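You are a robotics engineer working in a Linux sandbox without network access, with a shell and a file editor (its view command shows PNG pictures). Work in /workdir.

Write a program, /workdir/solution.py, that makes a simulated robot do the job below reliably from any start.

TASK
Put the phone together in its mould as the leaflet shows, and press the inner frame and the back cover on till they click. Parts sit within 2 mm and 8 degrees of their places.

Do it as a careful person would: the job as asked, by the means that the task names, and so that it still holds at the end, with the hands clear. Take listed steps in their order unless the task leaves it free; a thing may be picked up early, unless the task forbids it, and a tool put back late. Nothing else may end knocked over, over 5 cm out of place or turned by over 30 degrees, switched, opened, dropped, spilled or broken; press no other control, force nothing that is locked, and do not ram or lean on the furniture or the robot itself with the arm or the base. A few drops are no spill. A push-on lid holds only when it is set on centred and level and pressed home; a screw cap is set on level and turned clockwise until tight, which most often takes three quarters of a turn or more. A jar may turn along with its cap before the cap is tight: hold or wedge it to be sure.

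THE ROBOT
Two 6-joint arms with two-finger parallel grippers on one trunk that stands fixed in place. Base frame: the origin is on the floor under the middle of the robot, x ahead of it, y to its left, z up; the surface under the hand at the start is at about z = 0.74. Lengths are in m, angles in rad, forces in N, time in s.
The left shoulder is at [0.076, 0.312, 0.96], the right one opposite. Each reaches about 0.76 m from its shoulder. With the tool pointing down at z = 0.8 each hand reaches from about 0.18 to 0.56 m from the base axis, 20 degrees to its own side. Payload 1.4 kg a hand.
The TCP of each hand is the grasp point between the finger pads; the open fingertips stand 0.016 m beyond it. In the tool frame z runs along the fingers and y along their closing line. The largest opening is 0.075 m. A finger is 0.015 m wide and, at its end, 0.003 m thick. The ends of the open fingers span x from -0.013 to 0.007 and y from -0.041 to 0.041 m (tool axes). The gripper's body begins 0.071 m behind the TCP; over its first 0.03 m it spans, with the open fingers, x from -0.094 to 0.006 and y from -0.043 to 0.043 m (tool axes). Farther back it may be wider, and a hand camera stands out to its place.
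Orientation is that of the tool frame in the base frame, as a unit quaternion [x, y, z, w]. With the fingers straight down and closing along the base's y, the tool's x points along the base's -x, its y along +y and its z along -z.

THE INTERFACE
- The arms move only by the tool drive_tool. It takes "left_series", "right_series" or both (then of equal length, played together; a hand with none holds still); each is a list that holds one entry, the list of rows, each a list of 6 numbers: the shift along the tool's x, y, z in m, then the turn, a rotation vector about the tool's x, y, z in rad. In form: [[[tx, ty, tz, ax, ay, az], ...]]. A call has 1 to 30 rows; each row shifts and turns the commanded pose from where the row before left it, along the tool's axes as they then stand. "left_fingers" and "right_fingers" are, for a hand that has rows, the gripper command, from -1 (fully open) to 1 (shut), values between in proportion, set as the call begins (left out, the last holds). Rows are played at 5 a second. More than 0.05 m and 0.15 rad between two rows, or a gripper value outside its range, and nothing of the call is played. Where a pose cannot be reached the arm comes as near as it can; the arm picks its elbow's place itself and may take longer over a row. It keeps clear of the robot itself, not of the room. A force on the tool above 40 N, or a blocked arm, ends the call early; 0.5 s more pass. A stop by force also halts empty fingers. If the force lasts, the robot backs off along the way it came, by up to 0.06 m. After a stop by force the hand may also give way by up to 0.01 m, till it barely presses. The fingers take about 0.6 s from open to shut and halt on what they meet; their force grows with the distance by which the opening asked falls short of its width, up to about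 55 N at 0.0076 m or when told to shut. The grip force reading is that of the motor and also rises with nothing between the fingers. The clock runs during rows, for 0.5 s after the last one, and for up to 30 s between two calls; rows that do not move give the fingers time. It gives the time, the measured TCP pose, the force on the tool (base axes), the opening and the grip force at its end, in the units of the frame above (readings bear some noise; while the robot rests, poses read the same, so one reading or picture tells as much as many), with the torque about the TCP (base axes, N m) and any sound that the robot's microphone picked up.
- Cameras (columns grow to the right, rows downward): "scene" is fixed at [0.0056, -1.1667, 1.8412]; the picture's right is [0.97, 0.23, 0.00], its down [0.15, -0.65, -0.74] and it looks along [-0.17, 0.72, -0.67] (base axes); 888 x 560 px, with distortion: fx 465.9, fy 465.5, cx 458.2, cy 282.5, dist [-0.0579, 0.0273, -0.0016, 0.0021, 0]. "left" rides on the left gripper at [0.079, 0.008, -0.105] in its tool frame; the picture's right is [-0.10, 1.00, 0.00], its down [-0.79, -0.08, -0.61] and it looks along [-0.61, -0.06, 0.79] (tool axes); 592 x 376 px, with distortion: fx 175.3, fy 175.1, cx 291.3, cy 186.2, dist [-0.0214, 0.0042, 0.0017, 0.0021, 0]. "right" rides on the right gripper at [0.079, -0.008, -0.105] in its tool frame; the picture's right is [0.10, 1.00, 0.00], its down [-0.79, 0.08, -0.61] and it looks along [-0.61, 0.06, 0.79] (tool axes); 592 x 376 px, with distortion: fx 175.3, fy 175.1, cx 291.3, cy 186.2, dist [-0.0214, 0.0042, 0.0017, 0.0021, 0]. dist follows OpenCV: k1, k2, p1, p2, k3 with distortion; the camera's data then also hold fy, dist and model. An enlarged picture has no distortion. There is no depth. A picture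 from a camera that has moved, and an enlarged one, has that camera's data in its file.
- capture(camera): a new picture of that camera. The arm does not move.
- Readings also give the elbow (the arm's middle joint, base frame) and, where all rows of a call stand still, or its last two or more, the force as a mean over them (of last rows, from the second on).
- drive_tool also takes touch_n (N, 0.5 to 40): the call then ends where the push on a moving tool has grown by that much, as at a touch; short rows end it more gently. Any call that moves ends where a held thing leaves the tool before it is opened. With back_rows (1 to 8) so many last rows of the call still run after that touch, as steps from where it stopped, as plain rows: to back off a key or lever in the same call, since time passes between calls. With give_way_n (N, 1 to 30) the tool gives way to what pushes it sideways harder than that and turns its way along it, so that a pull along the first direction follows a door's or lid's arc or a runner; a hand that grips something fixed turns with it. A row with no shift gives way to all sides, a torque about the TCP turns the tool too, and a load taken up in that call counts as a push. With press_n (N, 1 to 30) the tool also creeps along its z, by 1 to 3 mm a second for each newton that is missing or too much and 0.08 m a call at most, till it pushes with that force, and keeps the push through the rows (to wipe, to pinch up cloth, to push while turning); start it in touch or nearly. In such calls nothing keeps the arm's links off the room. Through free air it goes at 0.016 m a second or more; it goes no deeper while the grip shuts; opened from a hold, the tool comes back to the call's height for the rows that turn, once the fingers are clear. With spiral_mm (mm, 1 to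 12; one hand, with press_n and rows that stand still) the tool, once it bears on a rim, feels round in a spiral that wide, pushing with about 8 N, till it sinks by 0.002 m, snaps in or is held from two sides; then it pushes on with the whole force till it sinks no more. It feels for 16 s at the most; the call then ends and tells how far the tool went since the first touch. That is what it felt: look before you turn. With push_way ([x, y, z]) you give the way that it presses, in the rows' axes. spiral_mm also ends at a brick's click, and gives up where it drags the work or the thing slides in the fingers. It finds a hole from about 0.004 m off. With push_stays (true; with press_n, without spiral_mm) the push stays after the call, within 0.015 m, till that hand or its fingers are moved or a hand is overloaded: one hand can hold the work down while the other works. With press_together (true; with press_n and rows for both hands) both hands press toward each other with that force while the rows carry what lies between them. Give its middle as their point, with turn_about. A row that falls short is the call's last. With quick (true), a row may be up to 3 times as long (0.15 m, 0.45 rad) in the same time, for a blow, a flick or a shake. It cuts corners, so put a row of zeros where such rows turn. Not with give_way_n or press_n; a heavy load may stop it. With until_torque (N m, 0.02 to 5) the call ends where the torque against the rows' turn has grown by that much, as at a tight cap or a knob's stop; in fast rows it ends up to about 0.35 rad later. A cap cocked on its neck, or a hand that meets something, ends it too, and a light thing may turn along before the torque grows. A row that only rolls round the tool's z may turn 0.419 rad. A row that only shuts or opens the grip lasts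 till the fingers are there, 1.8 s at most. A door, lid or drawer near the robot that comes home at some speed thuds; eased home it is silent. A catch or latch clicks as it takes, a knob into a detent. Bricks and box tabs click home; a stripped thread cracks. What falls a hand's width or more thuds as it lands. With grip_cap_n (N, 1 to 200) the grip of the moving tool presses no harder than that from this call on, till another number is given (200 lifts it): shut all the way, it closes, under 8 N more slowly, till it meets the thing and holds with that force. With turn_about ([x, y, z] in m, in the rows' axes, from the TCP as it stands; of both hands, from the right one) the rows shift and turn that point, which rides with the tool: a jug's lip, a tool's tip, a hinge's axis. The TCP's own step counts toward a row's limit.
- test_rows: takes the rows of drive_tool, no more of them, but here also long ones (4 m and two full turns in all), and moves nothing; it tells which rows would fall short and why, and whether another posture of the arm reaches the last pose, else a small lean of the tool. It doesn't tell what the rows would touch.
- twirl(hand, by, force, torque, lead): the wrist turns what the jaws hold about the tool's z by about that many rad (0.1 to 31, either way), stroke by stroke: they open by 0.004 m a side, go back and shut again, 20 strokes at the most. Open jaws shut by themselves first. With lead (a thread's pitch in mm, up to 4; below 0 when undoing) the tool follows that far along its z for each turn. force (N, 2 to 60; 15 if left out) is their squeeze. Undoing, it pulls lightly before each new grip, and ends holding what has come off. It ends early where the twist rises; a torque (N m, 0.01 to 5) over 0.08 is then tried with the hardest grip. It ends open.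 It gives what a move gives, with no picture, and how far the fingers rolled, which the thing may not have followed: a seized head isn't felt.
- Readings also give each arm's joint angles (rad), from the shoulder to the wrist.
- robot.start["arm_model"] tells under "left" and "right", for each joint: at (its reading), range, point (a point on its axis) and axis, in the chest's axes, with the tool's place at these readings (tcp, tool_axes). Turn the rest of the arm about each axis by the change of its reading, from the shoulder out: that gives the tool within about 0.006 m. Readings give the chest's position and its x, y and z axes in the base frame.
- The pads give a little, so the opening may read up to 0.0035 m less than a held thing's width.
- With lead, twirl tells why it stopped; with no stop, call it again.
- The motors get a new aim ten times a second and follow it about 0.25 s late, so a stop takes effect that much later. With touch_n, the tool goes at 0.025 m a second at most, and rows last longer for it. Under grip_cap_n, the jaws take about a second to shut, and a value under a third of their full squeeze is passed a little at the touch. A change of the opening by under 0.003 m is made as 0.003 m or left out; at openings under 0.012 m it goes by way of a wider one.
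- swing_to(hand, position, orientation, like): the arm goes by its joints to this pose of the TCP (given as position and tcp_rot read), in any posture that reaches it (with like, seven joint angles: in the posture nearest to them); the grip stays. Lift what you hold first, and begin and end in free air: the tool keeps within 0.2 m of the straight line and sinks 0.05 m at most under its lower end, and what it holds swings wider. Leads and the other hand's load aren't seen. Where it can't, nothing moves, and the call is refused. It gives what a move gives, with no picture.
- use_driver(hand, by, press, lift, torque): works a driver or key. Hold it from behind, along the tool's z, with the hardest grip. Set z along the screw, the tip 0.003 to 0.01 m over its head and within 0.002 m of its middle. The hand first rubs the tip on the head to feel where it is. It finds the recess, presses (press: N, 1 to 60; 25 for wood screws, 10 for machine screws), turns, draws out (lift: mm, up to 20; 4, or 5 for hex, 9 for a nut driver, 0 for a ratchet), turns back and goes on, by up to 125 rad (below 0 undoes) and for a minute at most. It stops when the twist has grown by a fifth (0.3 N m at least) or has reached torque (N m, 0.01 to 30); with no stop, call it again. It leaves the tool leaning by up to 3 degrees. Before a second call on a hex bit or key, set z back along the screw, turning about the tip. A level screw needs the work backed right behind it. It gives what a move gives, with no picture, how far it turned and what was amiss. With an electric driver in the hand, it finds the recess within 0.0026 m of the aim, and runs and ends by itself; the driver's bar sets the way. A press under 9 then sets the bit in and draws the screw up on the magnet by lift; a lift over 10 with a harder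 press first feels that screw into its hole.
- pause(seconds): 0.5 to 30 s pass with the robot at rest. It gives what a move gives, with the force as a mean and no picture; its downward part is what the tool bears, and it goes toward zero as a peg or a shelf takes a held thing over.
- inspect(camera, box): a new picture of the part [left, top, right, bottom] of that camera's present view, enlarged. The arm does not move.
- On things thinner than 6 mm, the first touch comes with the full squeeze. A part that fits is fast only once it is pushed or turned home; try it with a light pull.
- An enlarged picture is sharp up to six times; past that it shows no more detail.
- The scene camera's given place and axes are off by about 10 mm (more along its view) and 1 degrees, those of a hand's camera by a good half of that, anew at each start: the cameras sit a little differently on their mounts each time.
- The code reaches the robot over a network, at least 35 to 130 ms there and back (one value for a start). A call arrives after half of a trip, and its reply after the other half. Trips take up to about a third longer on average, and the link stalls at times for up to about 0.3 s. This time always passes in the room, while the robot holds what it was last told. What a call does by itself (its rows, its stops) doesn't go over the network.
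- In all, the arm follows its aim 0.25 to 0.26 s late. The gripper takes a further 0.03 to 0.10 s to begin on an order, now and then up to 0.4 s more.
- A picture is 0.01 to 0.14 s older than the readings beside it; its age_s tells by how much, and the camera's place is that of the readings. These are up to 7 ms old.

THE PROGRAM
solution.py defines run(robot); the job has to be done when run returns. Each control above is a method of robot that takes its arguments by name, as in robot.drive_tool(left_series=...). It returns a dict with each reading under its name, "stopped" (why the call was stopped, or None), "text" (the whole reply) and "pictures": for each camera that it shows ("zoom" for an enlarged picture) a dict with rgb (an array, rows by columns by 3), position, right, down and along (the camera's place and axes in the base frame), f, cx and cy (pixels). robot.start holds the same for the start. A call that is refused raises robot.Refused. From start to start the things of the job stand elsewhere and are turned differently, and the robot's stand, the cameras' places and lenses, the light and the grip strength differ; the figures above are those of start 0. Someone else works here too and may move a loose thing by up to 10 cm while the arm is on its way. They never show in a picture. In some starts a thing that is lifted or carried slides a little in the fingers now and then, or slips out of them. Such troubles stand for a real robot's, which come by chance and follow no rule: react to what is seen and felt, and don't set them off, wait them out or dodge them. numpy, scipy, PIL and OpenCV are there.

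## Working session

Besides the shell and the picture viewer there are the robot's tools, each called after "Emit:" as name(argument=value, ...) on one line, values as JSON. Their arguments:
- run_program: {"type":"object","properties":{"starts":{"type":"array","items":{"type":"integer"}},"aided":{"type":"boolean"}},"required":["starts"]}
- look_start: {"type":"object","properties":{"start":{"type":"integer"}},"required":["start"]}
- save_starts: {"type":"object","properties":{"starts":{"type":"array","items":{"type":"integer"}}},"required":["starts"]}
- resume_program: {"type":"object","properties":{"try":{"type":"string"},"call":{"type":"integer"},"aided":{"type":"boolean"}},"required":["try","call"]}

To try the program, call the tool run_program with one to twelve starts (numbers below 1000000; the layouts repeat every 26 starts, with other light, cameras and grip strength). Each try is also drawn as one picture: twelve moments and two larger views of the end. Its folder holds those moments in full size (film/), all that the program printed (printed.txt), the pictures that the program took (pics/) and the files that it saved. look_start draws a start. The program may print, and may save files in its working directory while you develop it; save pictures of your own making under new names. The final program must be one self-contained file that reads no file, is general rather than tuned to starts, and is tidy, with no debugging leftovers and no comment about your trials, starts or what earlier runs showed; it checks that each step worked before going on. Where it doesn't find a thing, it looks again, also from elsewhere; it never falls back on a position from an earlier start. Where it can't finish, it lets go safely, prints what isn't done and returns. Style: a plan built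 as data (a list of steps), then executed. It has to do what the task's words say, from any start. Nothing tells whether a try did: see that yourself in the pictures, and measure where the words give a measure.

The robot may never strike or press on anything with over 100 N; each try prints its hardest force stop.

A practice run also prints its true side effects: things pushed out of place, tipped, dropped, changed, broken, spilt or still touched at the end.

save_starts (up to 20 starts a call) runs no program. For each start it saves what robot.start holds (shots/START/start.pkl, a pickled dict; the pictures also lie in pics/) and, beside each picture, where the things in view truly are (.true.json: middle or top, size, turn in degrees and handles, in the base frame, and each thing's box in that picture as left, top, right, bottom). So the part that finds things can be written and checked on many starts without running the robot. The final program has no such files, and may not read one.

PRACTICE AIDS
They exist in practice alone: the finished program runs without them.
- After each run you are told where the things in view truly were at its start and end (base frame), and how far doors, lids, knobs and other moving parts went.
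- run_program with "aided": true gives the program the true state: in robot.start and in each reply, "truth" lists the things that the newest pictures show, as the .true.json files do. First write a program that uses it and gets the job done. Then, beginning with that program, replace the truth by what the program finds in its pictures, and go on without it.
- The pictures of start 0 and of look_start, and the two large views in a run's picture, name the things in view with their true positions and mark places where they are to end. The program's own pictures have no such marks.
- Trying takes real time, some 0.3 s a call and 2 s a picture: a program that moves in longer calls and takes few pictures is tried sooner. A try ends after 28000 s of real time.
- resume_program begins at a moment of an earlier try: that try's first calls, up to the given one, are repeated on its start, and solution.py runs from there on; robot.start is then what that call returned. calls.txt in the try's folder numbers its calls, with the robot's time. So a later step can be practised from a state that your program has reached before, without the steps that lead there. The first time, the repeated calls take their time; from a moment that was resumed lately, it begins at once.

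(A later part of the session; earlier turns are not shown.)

View /tmp/all.png

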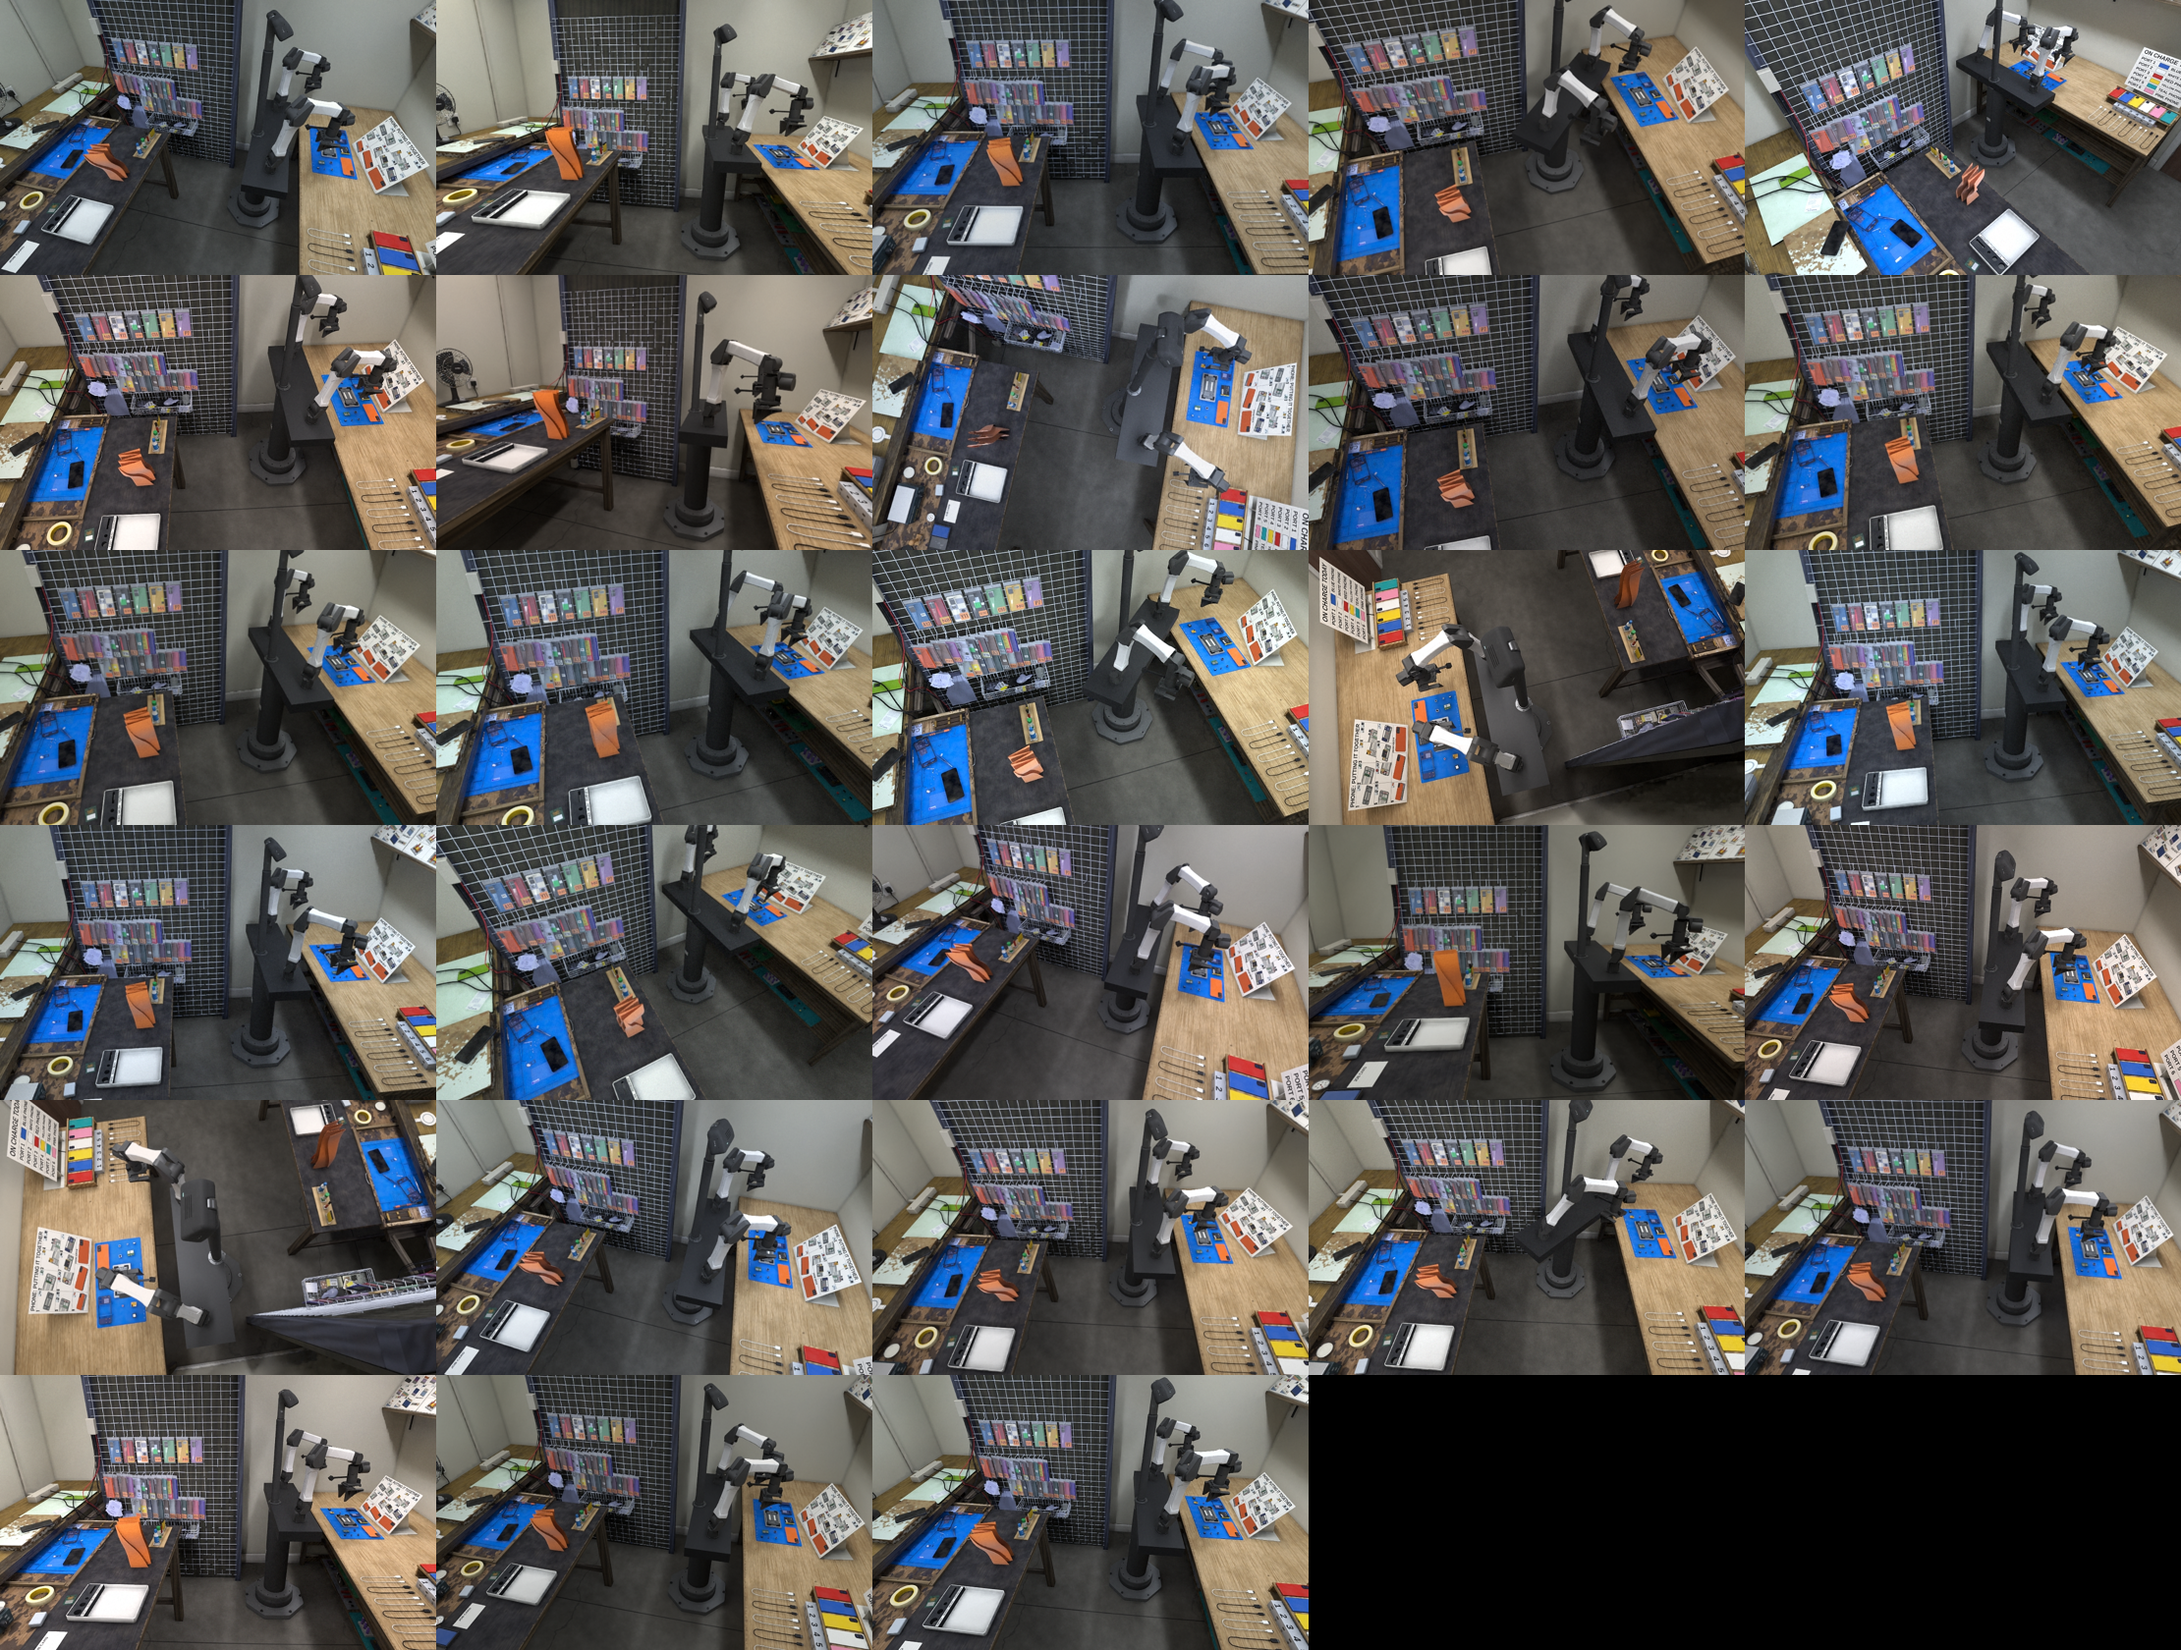

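```bash
cd /workdir; cat > solution.py <<'E'
import numpy as np
from scipy.spatial.transform import Rotation as Rot
def run(robot):
    r=robot.inspect(camera='scene', box=[715,230,885,400])
    print(r['text'])
    print({k:(v if k!='rgb' else v.shape) for k,v in r['pictures']['zoom'].items()})
    r=robot.inspect(camera='scene', box=[620,245,750,375])
    r=robot.swing_to(hand='right',position=[0.42,0.0,0.93],orientation=[0,1,0,0])
    print(r['text'])
    r=robot.capture(camera='right')
    print(r['text'])
    r=robot.inspect(camera='right', box=[0,0,592,376])
    print({k:(v if k!='rgb' else v.shape) for k,v in r['pictures']['zoom'].items()})
    r=robot.inspect(camera='right', box=[296,100,446,200])
    print({k:(v if k!='rgb' else v.shape) for k,v in r['pictures']['zoom'].items()})
    print(r.keys())
    # tilt to look at leaflet
    q=(Rot.from_quat([0,1,0,0])*Rot.from_rotvec([0,-0.5,0])).as_quat().tolist()
    r=robot.swing_to(hand='right',position=[0.47,0.05,1.0],orientation=[0,1,0,0])
    r=robot.capture(camera='right')
    r=robot.swing_to(hand='right',position=[0.50,0.05,0.86],orientation=[0,1,0,0])
    r=robot.capture(camera='right')
    print(r['text'])
    print(r['truth'])
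E
```

```text
(no output)
```

Emit:
run_program(starts=[0], aided=true)

```text
start 0: the program crashed; ended at 0 s after 3 calls; force stops 0; side effects: none; picture: runs/004_start0/film.png
truly, at the start (base frame, m): green logic board middle [0.388, -0.065, 0.752], turned -87.0 degrees; yellow charging board middle [0.388, 0.225, 0.752], turned -94.0 degrees; large rear camera middle [0.448, -0.055, 0.753], turned -84.0 degrees; small rear camera middle [0.448, -0.115, 0.753], turned -92.0 degrees; earpiece middle [0.363, -0.12, 0.752], turned -94.0 degrees; loudspeaker middle [0.388, 0.285, 0.752], turned -84.0 degrees; slim battery middle [0.551, 0.085, 0.752], turned -87.0 degrees; dark blue inner frame middle [0.548, 0.233, 0.752], turned -90.0 degrees; orange back cover middle [0.548, -0.063, 0.752], turned -90.0 degrees; stripped phone chassis middle [0.443, 0.085, 0.755], turned -90.0 degrees; aluminium phone mould middle [0.443, 0.085, 0.753], turned -90.0 degrees; blue parts mat middle [0.463, 0.085, 0.745], turned -90.0 degrees
truly, at the end (base frame, m): green logic board middle [0.388, -0.065, 0.752], turned -87.0 degrees; yellow charging board middle [0.388, 0.225, 0.752], turned -94.0 degrees; large rear camera middle [0.448, -0.055, 0.753], turned -84.0 degrees; small rear camera middle [0.448, -0.115, 0.753], turned -92.0 degrees; tiny selfie camera middle [0.403, -0.12, 0.752], turned -87.0 degrees; earpiece middle [0.363, -0.12, 0.752], turned -94.0 degrees; loudspeaker middle [0.388, 0.285, 0.752], turned -84.0 degrees; slim battery middle [0.551, 0.085, 0.752], turned -87.0 degrees; dark blue inner frame middle [0.548, 0.233, 0.752], turned -90.0 degrees; orange back cover middle [0.548, -0.063, 0.752], turned -90.0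 degrees; stripped phone chassis middle [0.443, 0.085, 0.755], turned -90.0 degrees; aluminium phone mould middle [0.443, 0.085, 0.753], turned -90.0 degrees; blue parts mat middle [0.463, 0.085, 0.745], turned -90.0 degrees
3.22 times; it has an f, cx and cy of its own
{'position': array([ 0.0056, -1.1667,  1.8412]), 'right': array([0.9741, 0.226 , 0.    ]), 'down': array([ 0.1515, -0.6529, -0.7421]), 'along': array([-0.1677,  0.7229, -0.6703]), 'f': 1497.9, 'cx': -645.1, 'cy': 171.1, 'age_s': 0.018, 'rgb': (562, 888, 3)}
Traceback (most recent call last):
  File "solution.py", line 8, in run
    r=robot.swing_to(hand='right',position=[0.42,0.0,0.93],orientation=[0,1,0,0])
Refused: it found no way there; nothing moved
```

```bash
cd /workdir; ls -R runs/004_start0; cat runs/004_start0/printed.txt | head -30; cat runs/004_start0/calls.txt
```

```text
runs/004_start0:
calls.txt
film
film.png
pics
printed.txt
solution.py

runs/004_start0/film:
00_0s.png
01_0s.png
02_0s.png
03_0s.png
04_0s.png
05_0s.png
06_0s.png
07_0s.png
08_0s.png
09_0s.png
10_0s.png
11_0s.png

runs/004_start0/pics:
000_left.json
000_left.png
000_right.json
000_right.png
000_scene.json
000_scene.png
001_zoom.json
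001_zoom.png
002_zoom.json
002_zoom.png
3.22 times; it has an f, cx and cy of its own
{'position': array([ 0.0056, -1.1667,  1.8412]), 'right': array([0.9741, 0.226 , 0.    ]), 'down': array([ 0.1515, -0.6529, -0.7421]), 'along': array([-0.1677,  0.7229, -0.6703]), 'f': 1497.9, 'cx': -645.1, 'cy': 171.1, 'age_s': 0.018, 'rgb': (562, 888, 3)}
Traceback (most recent call last):
  File "solution.py", line 8, in run
    r=robot.swing_to(hand='right',position=[0.42,0.0,0.93],orientation=[0,1,0,0])
Refused: it found no way there; nothing moved
1 0.1 s inspect
2 0.2 s inspect
```

View /workdir/runs/004_start0/pics/001_zoom.png

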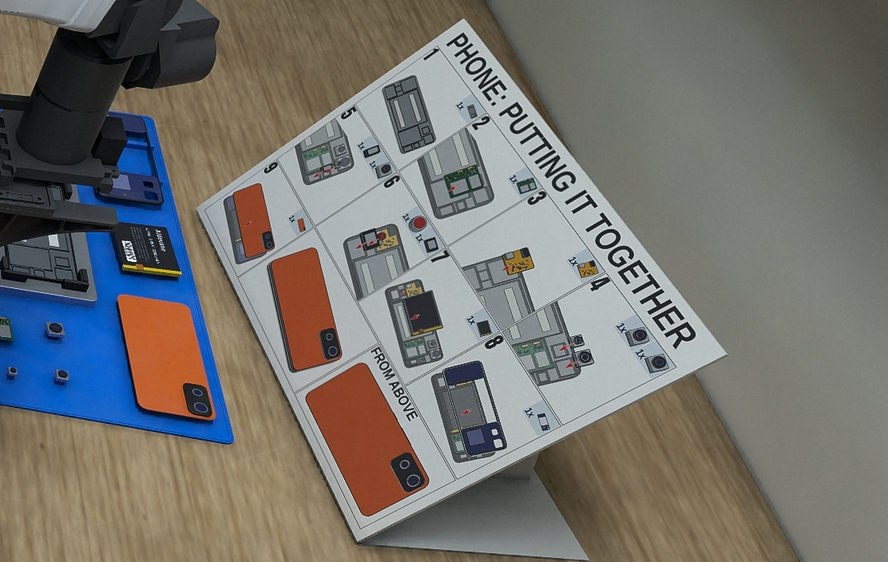

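View /workdir/runs/004_start0/pics/002_zoom.png

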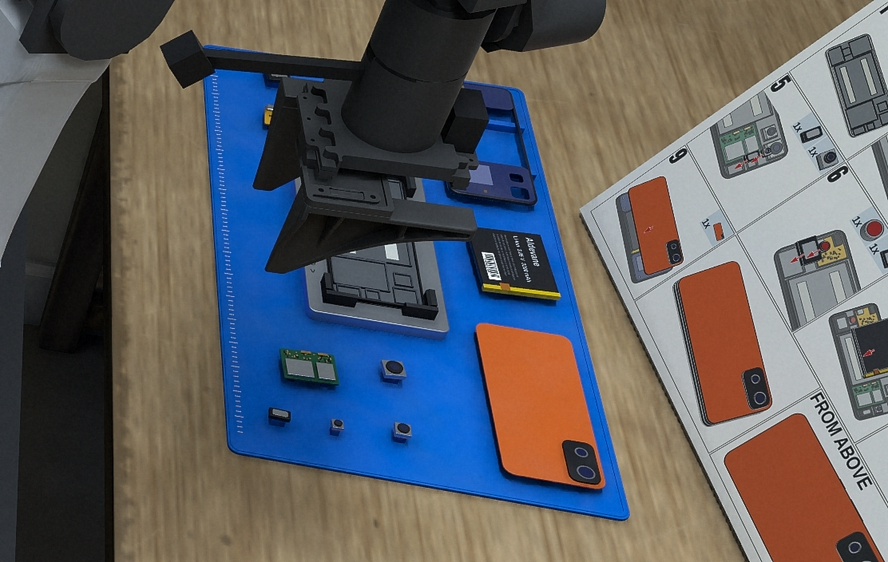

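```bash
cd /workdir; cat > solution.py <<'E'
import numpy as np
from scipy.spatial.transform import Rotation as Rot
def pose(r,h): return np.array(r[h+'_position']),Rot.from_quat(r[h+'_tcp_rot'])
def rows_to(p0,R0,p1,R1,step=0.03,astep=0.12):
    rv=(R0.inv()*R1).as_rotvec()
    n=int(max(1,np.ceil(np.linalg.norm(p1-p0)/step),np.ceil(np.linalg.norm(rv)/astep)))
    rows=[];R=R0
    for i in range(n):
        rows.append(list(map(float,np.r_[R.inv().apply((p1-p0)/n),rv/n])));R=R*Rot.from_rotvec(rv/n)
    return rows
DOWN=Rot.from_quat([0,1,0,0])
def run(robot):
    r=robot.start
    st={'r':r}
    def go(h,p,R=DOWN,**k):
        p0,R0=pose(st['r'],h)
        r=robot.drive_tool(**{h+'_series':[rows_to(p0,R0,np.array(p),R)]},**k)
        st['r']=r
        print('GO',p,r[h+'_position'],np.degrees((R.inv()*pose(r,h)[1]).as_rotvec()).round(1),r[h+'_force'],r['stopped'],list(r['pictures']))
        return r
    r=go('right',[0.42,0.05,0.90]);print(r['text']); print(r.keys())
    r=robot.capture(camera='right')
    r=robot.inspect(camera='right', box=[0,0,592,376])
    print(r['text'])
    print({k:(v if k!='rgb' else v.shape) for k,v in r['pictures']['zoom'].items()})
    r=go('right',[0.47,0.085,0.83])
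    r=robot.capture(camera='right')
    r=robot.inspect(camera='right', box=[196,90,396,216])
    print(r['text'])
    r=robot.inspect(camera='right', box=[196,110,296,173])
    print(r['text'])
    r=robot.inspect(camera='right', box=[296,110,396,173])
    r=go('right',[0.47,0.085,0.98],DOWN*Rot.from_rotvec([0,-0.3,0]))
    r=robot.capture(camera='right')
    r=robot.inspect(camera='right', box=[146,50,446,240])
    print(r['truth'])
    print(robot.test_rows(right_series=[[[0.3,0,0,0,0,0],[-0.6,0,0,0,0,0]]])['text'])
E
```

```text
(no output)
```

Emit:
run_program(starts=[0], aided=true)

```text
start 0: the program ran to its end; ended at 5 s after 12 calls; force stops 0; side effects: none; picture: runs/005_start0/film.png
truly, at the start (base frame, m): green logic board middle [0.388, -0.065, 0.752], turned -87.0 degrees; yellow charging board middle [0.388, 0.225, 0.752], turned -94.0 degrees; large rear camera middle [0.448, -0.055, 0.753], turned -84.0 degrees; small rear camera middle [0.448, -0.115, 0.753], turned -92.0 degrees; earpiece middle [0.363, -0.12, 0.752], turned -94.0 degrees; loudspeaker middle [0.388, 0.285, 0.752], turned -84.0 degrees; slim battery middle [0.551, 0.085, 0.752], turned -87.0 degrees; dark blue inner frame middle [0.548, 0.233, 0.752], turned -90.0 degrees; orange back cover middle [0.548, -0.063, 0.752], turned -90.0 degrees; stripped phone chassis middle [0.443, 0.085, 0.755], turned -90.0 degrees; aluminium phone mould middle [0.443, 0.085, 0.753], turned -90.0 degrees; blue parts mat middle [0.463, 0.085, 0.745], turned -90.0 degrees
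truly, at the end (base frame, m): green logic board middle [0.388, -0.065, 0.752], turned -87.0 degrees; yellow charging board middle [0.388, 0.225, 0.752], turned -94.0 degrees; large rear camera middle [0.448, -0.055, 0.753], turned -84.0 degrees; small rear camera middle [0.448, -0.115, 0.753], turned -92.0 degrees; tiny selfie camera middle [0.403, -0.12, 0.752], turned -87.0 degrees; earpiece middle [0.363, -0.12, 0.752], turned -94.0 degrees; loudspeaker middle [0.388, 0.285, 0.752], turned -84.0 degrees; vibration motor middle [0.448, 0.225, 0.752], turned -92.0 degrees; slim battery middle [0.551, 0.085, 0.752], turned -87.0 degrees; dark blue inner frame middle [0.548, 0.233, 0.752], turned -90.0 degrees; orange back cover middle [0.548, -0.063, 0.752], turned -90.0 degrees; stripped phone chassis middle [0.443, 0.085, 0.755], turned -90.0 degrees; aluminium phone mould middle [0.443, 0.085, 0.753], turned -90.0 degrees; blue parts mat middle [0.463, 0.085, 0.745], turned -90.0 degrees; phone leaflet middle [0.743, -0.023, 0.873], turned -82.0 degrees
cx and cy of its own
GO [0.47, 0.085, 0.98] [0.4062, 0.0215, 0.9078] [-1.8 15.4  0.3] [-12.2, -11.0, -4.0] None []
[{'name': 'green logic board', 'centre': [0.388, -0.065, 0.752], 'size': [0.03, 0.039, 0.004], 'yaw': -87.0, 'tilt': 0, 'foot_top_z': [0.75, 0.754]}, {'name': 'yellow charging board', 'centre': [0.388, 0.225, 0.752], 'size': [0.024, 0.028, 0.004], 'yaw': -94.0, 'tilt': 0, 'foot_top_z': [0.75, 0.754]}, {'name': 'large rear camera', 'centre': [0.448, -0.055, 0.753], 'size': [0.015, 0.015, 0.006], 'yaw': -84.0, 'tilt': 0, 'foot_top_z': [0.75, 0.755]}, {'name': 'small rear camera', 'centre': [0.448, -0.115, 0.753], 'size': [0.011, 0.011, 0.005], 'yaw': -92.0, 'tilt': 0, 'foot_top_z': [0.75, 0.755]}, {'name':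 'tiny selfie camera', 'centre': [0.403, -0.12, 0.752], 'size': [0.008, 0.008, 0.004], 'yaw': -87.0, 'tilt': 0, 'foot_top_z': [0.75, 0.754]}, {'name': 'earpiece', 'centre': [0.363, -0.12, 0.752], 'size': [0.008, 0.015, 0.004], 'yaw': -94.0, 'tilt': 0, 'foot_top_z': [0.75, 0.754]}, {'name': 'loudspeaker', 'centre': [0.388, 0.285, 0.752], 'size': [0.024, 0.019, 0.004], 'yaw': -84.0, 'tilt': 0, 'foot_top_z': [0.75, 0.754]}, {'name': 'vibration motor', 'centre': [0.448, 0.225, 0.752], 'size': [0.01, 0.01, 0.004], 'yaw': -92.0, 'tilt': 0, 'foot_top_z': [0.75, 0.754]}, {'name': 'slim battery', 'centre': [0.551, 0.085, 0.752], 'size': [0.07, 0.056, 0.004], 'yaw': -87.0, 'tilt': 0, 'foot_top_z': [0.75, 0.754]}, {'name': 'dark blue inner frame', 'centre': [0.548, 0.233, 0.752], 'size': [0.15, 0.068, 0.004], 'yaw': -90.0, 'tilt': 0, 'foot_top_z': [0.75, 0.754]}, {'name': 'orange back cover', 'centre': [0.548, -0.063, 0.752], 'size': [0.15, 0.068, 0.003], 'yaw': -90.0, 'tilt': 0, 'foot_top_z': [0.75, 0.753]}, {'name': 'stripped phone chassis', 'centre': [0.443, 0.085, 0.755], 'size': [0.15, 0.068, 0.005], 'yaw': -90.0, 'tilt': 0, 'foot_top_z': [0.753, 0.758]}, {'name': 'aluminium phone mould', 'centre': [0.443, 0.085, 0.753], 'size': [0.184, 0.102, 0.02], 'yaw': -90.0, 'tilt': 0, 'foot_top_z': [0.743, 0.763]}, {'name': 'blue parts mat', 'centre': [0.463, 0.085, 0.745], 'size': [0.48, 0.27, 0.01], 'yaw': -90.0, 'tilt': 0, 'foot_top_z': [0.74, 0.75]}, {'name': 'phone leaflet', 'centre': [0.743, -0.023, 0.873], 'size': [0.42, 0.193, 0.265], 'yaw': -82.0, 'tilt': 0, 'foot_top_z': [0.74, 1.005]}]
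right hand would fall short: row 2 (row 2: joint 4 at its end (1 is at the shoulder); short by 0.298 m and 0.0 rad; no clear posture reaches the last pose from here)
```

```bash
cd /workdir; head -c 5000 runs/005_start0/printed.txt; ls runs/005_start0/pics; cat runs/005_start0/calls.txt
```

```text
GO [0.42, 0.05, 0.9] [0.402, 0.0168, 0.9137] [-1.8 -1.1 -0.2] [-11.7, -9.3, -3.3] None []
time_s: 2.0
left_position: [0.2539, 0.4727, 0.9643]
left_tcp_rot: [-0.003, 1.0, 0.006, -0.004]
left_force: [0.9, -0.7, 0.9]
left_moment: [0.03, 0.0, 0.03]
left_grip_width: 0.0751
left_gripper_force: 0.1
left_joint angles: [-0.62, 0.086, 0.0, 1.799, 1.257, 1.587, -0.613]
left_elbow: [0.0949, 0.3251, 1.223]
right_position: [0.402, 0.0168, 0.9137]
right_tcp_rot: [-0.002, 1.0, 0.016, 0.01]
right_force: [-11.7, -9.3, -3.3]
right_moment: [0.19, -0.14, 0.05]
right_grip_width: 0.0751
right_gripper_force: 0.1
right_joint angles: [0.682, 1.021, 0.0, 0.564, 1.522, 1.559, 0.679]
right_elbow: [0.2501, -0.1449, 1.098]
right hand out of reach, approached as far as the arm can: row 7 (row 7: joint 4 at its end (1 is at the shoulder); short by 0.015 m and 0.0 rad)
right joints allow a turn about the tool's z of: [1.396, 0.0]
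chest position: [0.0001, 0.0002, 0.96]
chest axes: [[1.0, 0.0, 0.0], [0.0, 1.0, 0.0], [0.0, 0.0, 1.0]]
dict_keys(['stopped', 'text', 'time_s', 'left_position', 'left_tcp_rot', 'left_force', 'left_moment', 'left_grip_width', 'left_gripper_force', 'left_joint angles', 'left_elbow', 'right_position', 'right_tcp_rot', 'right_force', 'right_moment', 'right_grip_width', 'right_gripper_force', 'right_joint angles', 'right_elbow', 'right hand out of reach, approached as far as the arm can', "right joints allow a turn about the tool's z of", 'chest position', 'chest axes', 'truth', 'pictures'])
0.97 times; it has an f, cx and cy of its own
{'position': array([0.3214, 0.0055, 1.0167]), 'right': array([-0.1018,  0.9943,  0.0316]), 'down': array([0.7711, 0.0589, 0.6339]), 'along': array([ 0.6285,  0.0889, -0.7728]), 'f': 170.8, 'cx': 294.5, 'cy': 189.8, 'age_s': 0.021, 'rgb': (380, 592, 3)}
GO [0.47, 0.085, 0.83] [0.4059, 0.0201, 0.9073] [-2.1 -1.4 -0.2] [-7.1, -7.4, -2.4] None []
2.92 times; it has an f, cx and cy of its own
5.83 times; it has an f, cx and cy of its own
GO [0.47, 0.085, 0.98] [0.4062, 0.0215, 0.9078] [-1.8 15.4  0.3] [-12.2, -11.0, -4.0] None []
[{'name': 'green logic board', 'centre': [0.388, -0.065, 0.752], 'size': [0.03, 0.039, 0.004], 'yaw': -87.0, 'tilt': 0, 'foot_top_z': [0.75, 0.754]}, {'name': 'yellow charging board', 'centre': [0.388, 0.225, 0.752], 'size': [0.024, 0.028, 0.004], 'yaw': -94.0, 'tilt': 0, 'foot_top_z': [0.75, 0.754]}, {'name': 'large rear camera', 'centre': [0.448, -0.055, 0.753], 'size': [0.015, 0.015, 0.006], 'yaw': -84.0, 'tilt': 0, 'foot_top_z': [0.75, 0.755]}, {'name': 'small rear camera', 'centre': [0.448, -0.115, 0.753], 'size': [0.011, 0.011, 0.005], 'yaw': -92.0, 'tilt': 0, 'foot_top_z': [0.75, 0.755]}, {'name': 'tiny selfie camera',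 'centre': [0.403, -0.12, 0.752], 'size': [0.008, 0.008, 0.004], 'yaw': -87.0, 'tilt': 0, 'foot_top_z': [0.75, 0.754]}, {'name': 'earpiece', 'centre': [0.363, -0.12, 0.752], 'size': [0.008, 0.015, 0.004], 'yaw': -94.0, 'tilt': 0, 'foot_top_z': [0.75, 0.754]}, {'name': 'loudspeaker', 'centre': [0.388, 0.285, 0.752], 'size': [0.024, 0.019, 0.004], 'yaw': -84.0, 'tilt': 0, 'foot_top_z': [0.75, 0.754]}, {'name': 'vibration motor', 'centre': [0.448, 0.225, 0.752], 'size': [0.01, 0.01, 0.004], 'yaw': -92.0, 'tilt': 0, 'foot_top_z': [0.75, 0.754]}, {'name': 'slim battery', 'centre': [0.551, 0.085, 0.752], 'size': [0.07, 0.056, 0.004], 'yaw': -87.0, 'tilt': 0, 'foot_top_z': [0.75, 0.754]}, {'name': 'dark blue inner frame', 'centre': [0.548, 0.233, 0.752], 'size': [0.15, 0.068, 0.004], 'yaw': -90.0, 'tilt': 0, 'foot_top_z': [0.75, 0.754]}, {'name': 'orange back cover', 'centre': [0.548, -0.063, 0.752], 'size': [0.15, 0.068, 0.003], 'yaw': -90.0, 'tilt': 0, 'foot_top_z': [0.75, 0.753]}, {'name': 'stripped phone chassis', 'centre': [0.443, 0.085, 0.755], 'size': [0.15, 0.068, 0.005], 'yaw': -90.0, 'tilt': 0, 'foot_top_z': [0.753, 0.758]}, {'name': 'aluminium phone mould', 'centre': [0.443, 0.085, 0.753], 'size': [0.184, 0.102, 0.02], 'yaw': -90.0, 'tilt': 0, 'foot_top_z': [0.743, 0.763]}, {'name': 'blue parts mat', 'centre': [0.463, 0.085, 0.745], 'size': [0.48, 0.27, 0.01], 'yaw': -90.0, 'tilt': 0, 'foot_top_z': [0.74, 0.75]}, {'name': 'phone leaflet', 'centre': [0.743, -0.023, 0.873], 'size': [0.42, 0.193, 0.265], 'yaw': -82.0, 'tilt': 0, 'foot_top_z': [0.74, 1.005]}]
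right hand would fall short: row 2 (row 2: joint 4 at its end (1 is at the shoulder); short by 0.298 m and 0.0 rad; no clear posture reaches the last pose from here)
000_left.json
000_left.png
000_right.json
000_right.png
000_scene.json
000_scene.png
002_right.json
002_right.png
003_zoom.json
003_zoom.png
005_right.json
005_right.png
006_zoom.json
006_zoom.png
007_zoom.json
007_zoom.png
008_zoom.json
008_zoom.png
010_right.json
010_right.png
011_zoom.json
011_zoom.png
1 2.0 s drive_tool
2 2.1 s capture
3 2.2 s inspect
4 3.0 s drive_tool
5 3.2 s capture
6 3.3 s inspect
7 3.4 s inspect
8 3.5 s inspect
9 4.4 s drive_tool
10 4.5 s capture
11 4.5 s inspect
12 4.6 s test_rows
```

View /workdir/runs/005_start0/film.png

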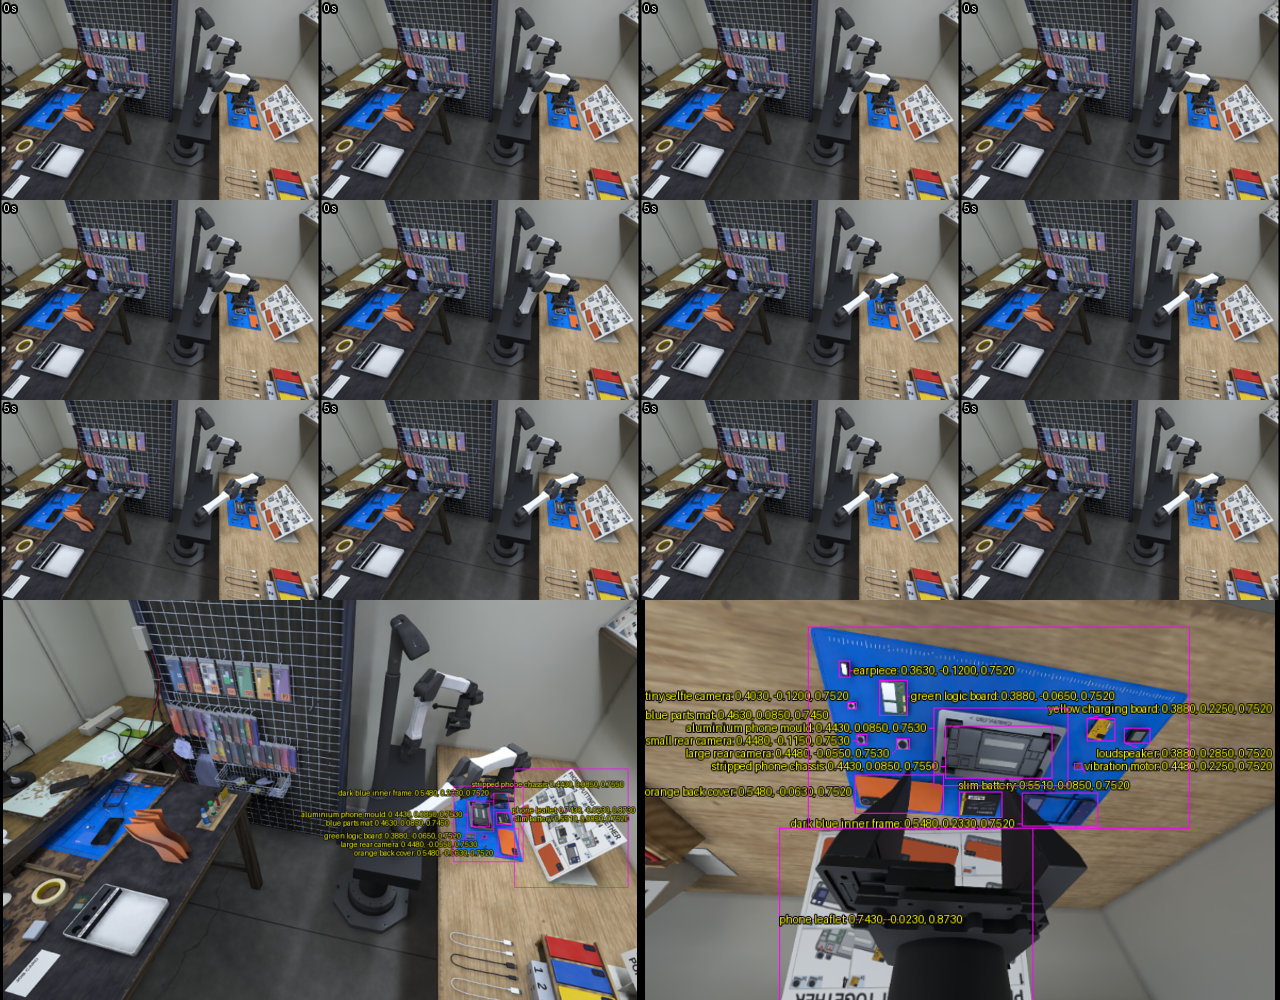

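```bash
cd /workdir; mkdir -p dev; cat > dev/kin.py <<'E'
import numpy as np,pickle
from scipy.spatial.transform import Rotation as Rot
class Arm:
    def __init__(s,m,chest=np.array([0,0,0.96])):
        s.use=[0,1,3,4,5,6]
        s.at=np.array(m['at'])[s.use]; s.rng=np.array(m['range'])[s.use]
        s.pt=np.array(m['point'])[s.use]+chest; s.ax=np.array(m['axis'])[s.use]; s.ax/=np.linalg.norm(s.ax,axis=1)[:,None]
        s.tcp=np.array(m['tcp'])+chest; s.R=np.array(m['tool_axes']).T
        u,_,v=np.linalg.svd(s.R); s.R=u@v
    def fk(s,q):
        R=np.eye(3);t=np.zeros(3);A=[];P=[]
        for i in range(6):
            A.append(R@s.ax[i]);P.append(R@s.pt[i]+t)
            Ri=Rot.from_rotvec(s.ax[i]*(q[i]-s.at[i])).as_matrix()
            t=R@(s.pt[i]-Ri@s.pt[i])+t;R=R@Ri
        p=R@s.tcp+t
        A=np.array(A);P=np.array(P)
        J=np.r_[np.cross(A,p-P).T,A.T]
        return p,R@s.R,J,P
    def ik(s,p,R,q=None):
        q=s.at.copy() if q is None else q.copy()
        for it in range(60):
            p0,R0,J,_=s.fk(q)
            e=np.r_[p-p0,0.2*Rot.from_matrix(R@R0.T).as_rotvec()]
            if np.linalg.norm(e)<1e-5:break
            J=J.copy();J[3:]*=0.2
            dq=np.linalg.solve(J.T@J+1e-5*np.eye(6),J.T@e)
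            dq*=min(1,0.4/np.abs(dq).max())
            q=q+dq
            q[2]=max(q[2],-0.3)
        return q,np.linalg.norm(e),np.minimum(q-s.rng[:,0],s.rng[:,1]-q)
E
cat > /tmp/k.py <<'E'
import sys;sys.path.insert(0,'dev')
from kin import *
d=pickle.load(open('shots/0/start.pkl','rb'))
np.set_printoptions(precision=3,suppress=True,linewidth=200)
D=Rot.from_quat([0,1,0,0])
a=Arm(d['arm_model']['right'])
print(a.fk(np.array([0.682, 1.021,  0.564, 1.522, 1.559, 0.679]))[:2])
print(a.fk(np.zeros(6)+[0,0,np.pi/2,0,np.pi/2,0])[3],a.fk(np.zeros(6)+[0,0,np.pi/2,0,np.pi/2,0])[:2])
for z in [0.765,0.79,0.82,0.85,0.9]:
  for yaw in [0,90,180]:
    out=[]
    for tilt in [0,10,20,30]:
        ok=[]
        q=None
        for r in np.arange(0.15,0.7,0.005):
            R=(Rot.from_rotvec([0,-np.radians(tilt),0])*Rot.from_rotvec([0,0,np.radians(yaw if yaw<180 else 179)])*D).as_matrix()
            q,e,m=a.ik(np.array([0.06+r,-0.3,z]),R,q)
            if e<1e-4 and m[:5].min()>0: ok.append(r)
        out.append((tilt,round(min(ok),3),round(max(ok),3)))
    print(z,yaw,[tuple(map(float,o)) for o in out])
E
python3 /tmp/k.py
```

```text
(array([0.402, 0.016, 0.913]), array([[-1.   , -0.003,  0.019],
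       [-0.003,  1.   ,  0.031],
       [-0.019,  0.031, -0.999]]))
[[ 0.06  -0.3    0.919]
 [ 0.08  -0.3    0.96 ]
 [ 0.08  -0.3    1.224]
 [ 0.325 -0.3    1.284]
 [ 0.399 -0.3    1.324]
 [ 0.434 -0.3    1.284]] (array([ 0.565, -0.3  ,  1.24 ]), array([[-0.,  0.,  1.],
       [-0.,  1., -0.],
       [-1., -0., -0.]]))
0.765 0 [(0.0, 0.15, 0.49), (10.0, 0.15, 0.53), (20.0, 0.15, 0.575), (30.0, 0.18, 0.615)]
0.765 90 [(0.0, 0.15, 0.53), (10.0, 0.15, 0.57), (20.0, 0.175, 0.615), (30.0, 0.22, 0.65)]Traceback (most recent call last):
  File "/tmp/k.py", line 19, in <module>
    out.append((tilt,round(min(ok),3),round(max(ok),3)))
                           ~~~^^^^
ValueError: min() iterable argument is empty
```

View /workdir/runs/005_start0/pics/006_zoom.png

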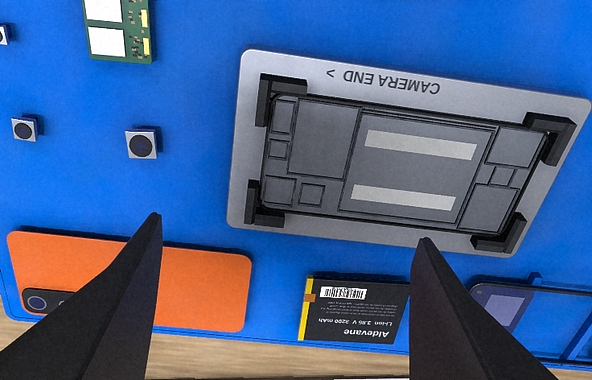

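View /workdir/runs/005_start0/pics/008_zoom.png

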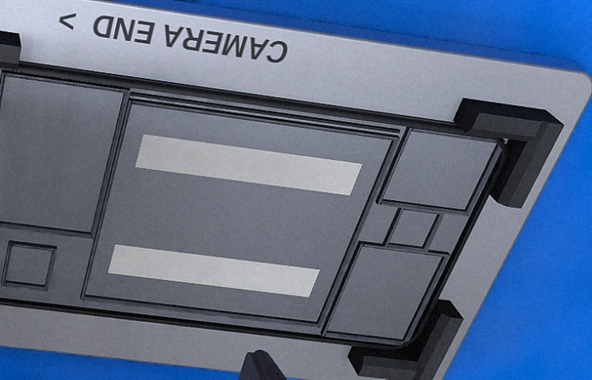

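```bash
cd /workdir; cat > solution.py <<'E'
import numpy as np, pickle
from scipy.spatial.transform import Rotation as Rot
def pose(r,h): return np.array(r[h+'_position']),Rot.from_quat(r[h+'_tcp_rot'])
def rows_to(p0,R0,p1,R1,step=0.03,astep=0.12):
    rv=(R0.inv()*R1).as_rotvec()
    n=int(max(1,np.ceil(np.linalg.norm(p1-p0)/step),np.ceil(np.linalg.norm(rv)/astep)))
    rows=[];R=R0
    for i in range(n):
        rows.append(list(map(float,np.r_[R.inv().apply((p1-p0)/n),rv/n])));R=R*Rot.from_rotvec(rv/n)
    return rows
DOWN=Rot.from_quat([0,1,0,0])
def run(robot):
    r=robot.start
    st={'r':r}; cmd={h:pose(r,h) for h in ('left','right')}
    log=[]
    def go(h,p,R=DOWN,**k):
        p0,R0=cmd[h]
        r=robot.drive_tool(**{h+'_series':[rows_to(p0,R0,np.array(p),R)+[[0]*6]]},**k)
        st['r']=r; cmd[h]=(np.array(p),R)
        print('GO',p,(1000*(np.array(r[h+'_position'])-p)).round(1),np.degrees((R.inv()*pose(r,h)[1]).as_rotvec()).round(1),r[h+'_force'],r['stopped'],[k for k in r if 'reach' in k])
        return r
    def cap(h):
        r=robot.capture(camera=h); st['pic']=r['pictures'][h]; return r
    def zoom(h,P,z=6,tag=''):
        c=st['pic'];d=np.array(P)-c['position']
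        u=c['cx']+c['f']*d@c['right']/(d@c['along']);v=c['cy']+c['f']*d@c['down']/(d@c['along'])
        w,hh=296/z,188/z
        u=np.clip(u,w,592-w);v=np.clip(v,hh,376-hh)
        r=robot.inspect(camera=h,box=[int(u-w),int(v-hh),int(u+w),int(v+hh)])
        log.append((tag,P,r))
    M=np.array([0.393,-0.065,0.755])
    go('left',[0.27,0.35,0.966])
    Z=lambda a:Rot.from_rotvec([0,0,np.radians(a)])*DOWN
    go('right',[0.40,-0.065,0.86])
    go('right',[0.46,-0.065,0.80]);cap('right')
    zoom('right',M,1.5,'A')
    for dy in (-0.06,-0.02,0.02,0.06):
        for dx in (-0.02,0.02): zoom('right',M+[dx,dy,0],6,'A')
    go('right',[0.41,-0.065,0.80],fingers=None) if 0 else go('right',[0.41,-0.065,0.80],right_fingers=-1)
    cap('right');zoom('right',M,2,'B')
    for dy in (-0.05,0,0.05): zoom('right',M+[0,dy,0],5,'B')
    go('right',[0.393,-0.10,0.80],Z(90));cap('right');zoom('right',M,2,'C')
    for dy in (-0.05,0,0.05): zoom('right',M+[0,dy,0],5,'C')
    go('right',[0.40,-0.24,0.80],Z(0));cap('right');zoom('right',M+[-0.03,-0.17,0],2,'D')
    for P in ([-0.055,-0.15,0],[0.005,-0.14,0],[0.005,-0.2,0],[-0.06,-0.205,0]): zoom('right',M+P,6,'D')
    go('right',[0.51,-0.21,0.80],Z(0));cap('right');zoom('right',M+[0.105,-0.148,0],2.2,'E')
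    go('right',[0.45,-0.2,0.86],Z(0))
    go('right',[0.52,-0.10,0.90],Z(0)*Rot.from_rotvec([0,-0.45,0]));cap('right');zoom('right',M+[0.25,0,0.1],1.5,'F')
    go('right',[0.35,-0.25,0.90],Z(0))
    go('left',[0.40,0.11,0.80],Z(0));cap('left');zoom('left',M+[-0.03,0.17,0],2,'G')
    for P in ([-0.055,0.14,0],[0.005,0.14,0],[-0.055,0.2,0]): zoom('left',M+P,6,'G')
    go('left',[0.49,0.11,0.80],Z(0));cap('left');zoom('left',M+[0.105,0.148,0],2.2,'H')
    zoom('left',M+[0.105,0.10,0],5,'H');zoom('left',M+[0.105,0.2,0],5,'H');zoom('left',M+[0.108,0,0],5,'H')
    pickle.dump(log,open('ex1.pkl','wb'))
E
```

```text
(no output)
```

Emit:
run_program(starts=[4], aided=true)

```text
start 4: the program ran to its end; ended at 31 s after 52 calls; force stops 0; side effects: none; picture: runs/006_start4/film.png
truly, at the start (base frame, m): green logic board middle [0.338, -0.215, 0.752], turned -87.0 degrees; yellow charging board middle [0.338, 0.075, 0.752], turned -94.0 degrees; large rear camera middle [0.398, -0.205, 0.753], turned -84.0 degrees; small rear camera middle [0.398, -0.265, 0.753], turned -92.0 degrees; tiny selfie camera middle [0.353, -0.27, 0.752], turned -87.0 degrees; earpiece middle [0.313, -0.27, 0.752], turned -94.0 degrees; loudspeaker middle [0.338, 0.135, 0.752], turned -84.0 degrees; vibration motor middle [0.398, 0.075, 0.752], turned -92.0 degrees; slim battery middle [0.501, -0.065, 0.752], turned -87.0 degrees; dark blue inner frame middle [0.498, 0.083, 0.752], turned -90.0 degrees; orange back cover middle [0.498, -0.213, 0.752], turned -90.0 degrees; stripped phone chassis middle [0.393, -0.065, 0.755], turned -90.0 degrees; aluminium phone mould middle [0.393, -0.065, 0.753], turned -90.0 degrees; blue parts mat middle [0.413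, -0.065, 0.745], turned -90.0 degrees; phone leaflet middle [0.677, 0.061, 0.873], turned -93.0 degrees
truly, at the end (base frame, m): green logic board middle [0.338, -0.215, 0.752], turned -87.0 degrees; yellow charging board middle [0.338, 0.075, 0.752], turned -94.0 degrees; large rear camera middle [0.398, -0.205, 0.753], turned -84.0 degrees; small rear camera middle [0.398, -0.265, 0.753], turned -92.0 degrees; tiny selfie camera middle [0.353, -0.27, 0.752], turned -87.0 degrees; earpiece middle [0.313, -0.27, 0.752], turned -94.0 degrees; loudspeaker middle [0.338, 0.135, 0.752], turned -84.0 degrees; vibration motor middle [0.398, 0.075, 0.752], turned -92.0 degrees; slim battery middle [0.501, -0.065, 0.752], turned -87.0 degrees; dark blue inner frame middle [0.498, 0.083, 0.752], turned -90.0 degrees; orange back cover middle [0.498, -0.213, 0.752], turned -90.0 degrees; phone leaflet middle [0.677, 0.061, 0.873], turned -93.0 degrees; blue parts mat middle [0.413, -0.065, 0.745], turned -90.0 degrees; stripped phone chassis middle [0.393, -0.065, 0.755], turned -90.0 degrees; aluminium phone mould middle [0.393, -0.065, 0.753], turned -90.0 degrees
GO [0.27, 0.35, 0.966] [-3.  -1.1 -1.1] [-0.1  0.2 -0.2] [-3.1, -1.8, -1.5] None []
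GO [0.4, -0.065, 0.86] [-3. -2.  4.] [-0.6  0.2 -0.3] [-5.7, -3.8, -0.1] None []
GO [0.46, -0.065, 0.8] [-1.5  4.3  5.1] [-1.  -0.6  0.2] [-7.2, -4.3, 0.7] None []
GO [0.41, -0.065, 0.8] [-2.2  0.1 -5.4] [-0.2  0.9 -0.3] [7.1, 2.9, -0.7] None []
GO [0.393, -0.1, 0.8] [-1.6 -1.7 -5.1] [-1.2  0.6  0.8] [8.8, 5.0, -2.4] None []
GO [0.4, -0.24, 0.8] [-1.4  1.  -4.5] [ 0.1  1.  -0.7] [6.0, 0.7, -1.7] None []
GO [0.51, -0.21, 0.8] [ 1.8 -2.7  5.1] [-0.2 -0.8 -0.3] [-8.6, -1.4, 0.1] None []
GO [0.45, -0.2, 0.86] [-0.3 -3.3 -4.1] [ 0.1  0.7 -0.2] [5.3, 0.7, 0.3] None []
GO [0.52, -0.1, 0.9] [ -5.4  -3.2 -11.5] [ 0.3  1.9 -0.7] [-5.6, -3.4, -2.5] None []
GO [0.35, -0.25, 0.9] [ 3.5  0.6 -2.1] [ 0.5 -0.2  0.5] [4.9, 2.8, 0.8] None []
GO [0.4, 0.11, 0.8] [-4.7  3.6  3.3] [0.1 0.6 0.2] [-4.8, 3.8, 0.8] None []
GO [0.49, 0.11, 0.8] [ 3.9 -4.7  9.2] [ 0.9 -1.5 -0.2] [-6.8, 2.1, 1.2] None []
```

```bash
cd /workdir; ls . runs/006_start4 runs/006_start4/pics | grep -v json | tr '\n' ' '; cat > dev/mont.py <<'E'
import sys
from PIL import Image
def mont(files,out,cols=2,scale=1):
    ims=[Image.open(f).convert('RGB') for f in files]
    w=max(i.width for i in ims);h=max(i.height for i in ims)
    W=Image.new('RGB',(w*cols,h*((len(ims)+cols-1)//cols)))
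    for k,i in enumerate(ims): W.paste(i,((k%cols)*w,(k//cols)*h))
    if scale!=1: W=W.resize((int(W.width*scale),int(W.height*scale)),Image.LANCZOS)
    W.save(out)
if __name__=='__main__': mont(sys.argv[3:],sys.argv[1],int(sys.argv[2]))
E
P=runs/006_start4/pics; python3 dev/mont.py /tmp/a.png 3 $P/005_zoom.png $P/00[6-9]_zoom.png $P/01[0-3]_zoom.png
```

```text
.: dev pics runs shots solution.py start0  runs/006_start4: calls.txt ex1.pkl film film.png pics printed.txt solution.py  runs/006_start4/pics: 000_left.png 000_right.png 000_scene.png 005_right.png 006_zoom.png 007_zoom.png 008_zoom.png 009_zoom.png 010_zoom.png 011_zoom.png 012_zoom.png 013_zoom.png 014_zoom.png 016_right.png 017_zoom.png 018_zoom.png 019_zoom.png 020_zoom.png 023_right.png 024_zoom.png 025_zoom.png 026_zoom.png 027_zoom.png 029_right.png 030_zoom.png 031_zoom.png 032_zoom.png 033_zoom.png 034_zoom.png 037_right.png 038_zoom.png 041_right.png 042_zoom.png 046_left.png 047_zoom.png 048_zoom.png 049_zoom.png 050_zoom.png 052_left.png 053_zoom.png 055_zoom.png 056_zoom.png 057_zoom.png Traceback (most recent call last):
  File "/workdir/dev/mont.py", line 10, in <module>
    if __name__=='__main__': mont(sys.argv[3:],sys.argv[1],int(sys.argv[2]))
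                             ~~~~^^^^^^^^^^^^^^^^^^^^^^^^^^^^^^^^^^^^^^^^^^^
  File "/workdir/dev/mont.py", line 4, in mont
    ims=[Image.open(f).convert('RGB') for f in files]
         ~~~~~~~~~~^^^
    fp = builtins.open(filename, "rb")
FileNotFoundError: [Errno 2] No such file or directory: 'runs/006_start4/pics/005_zoom.png'
```

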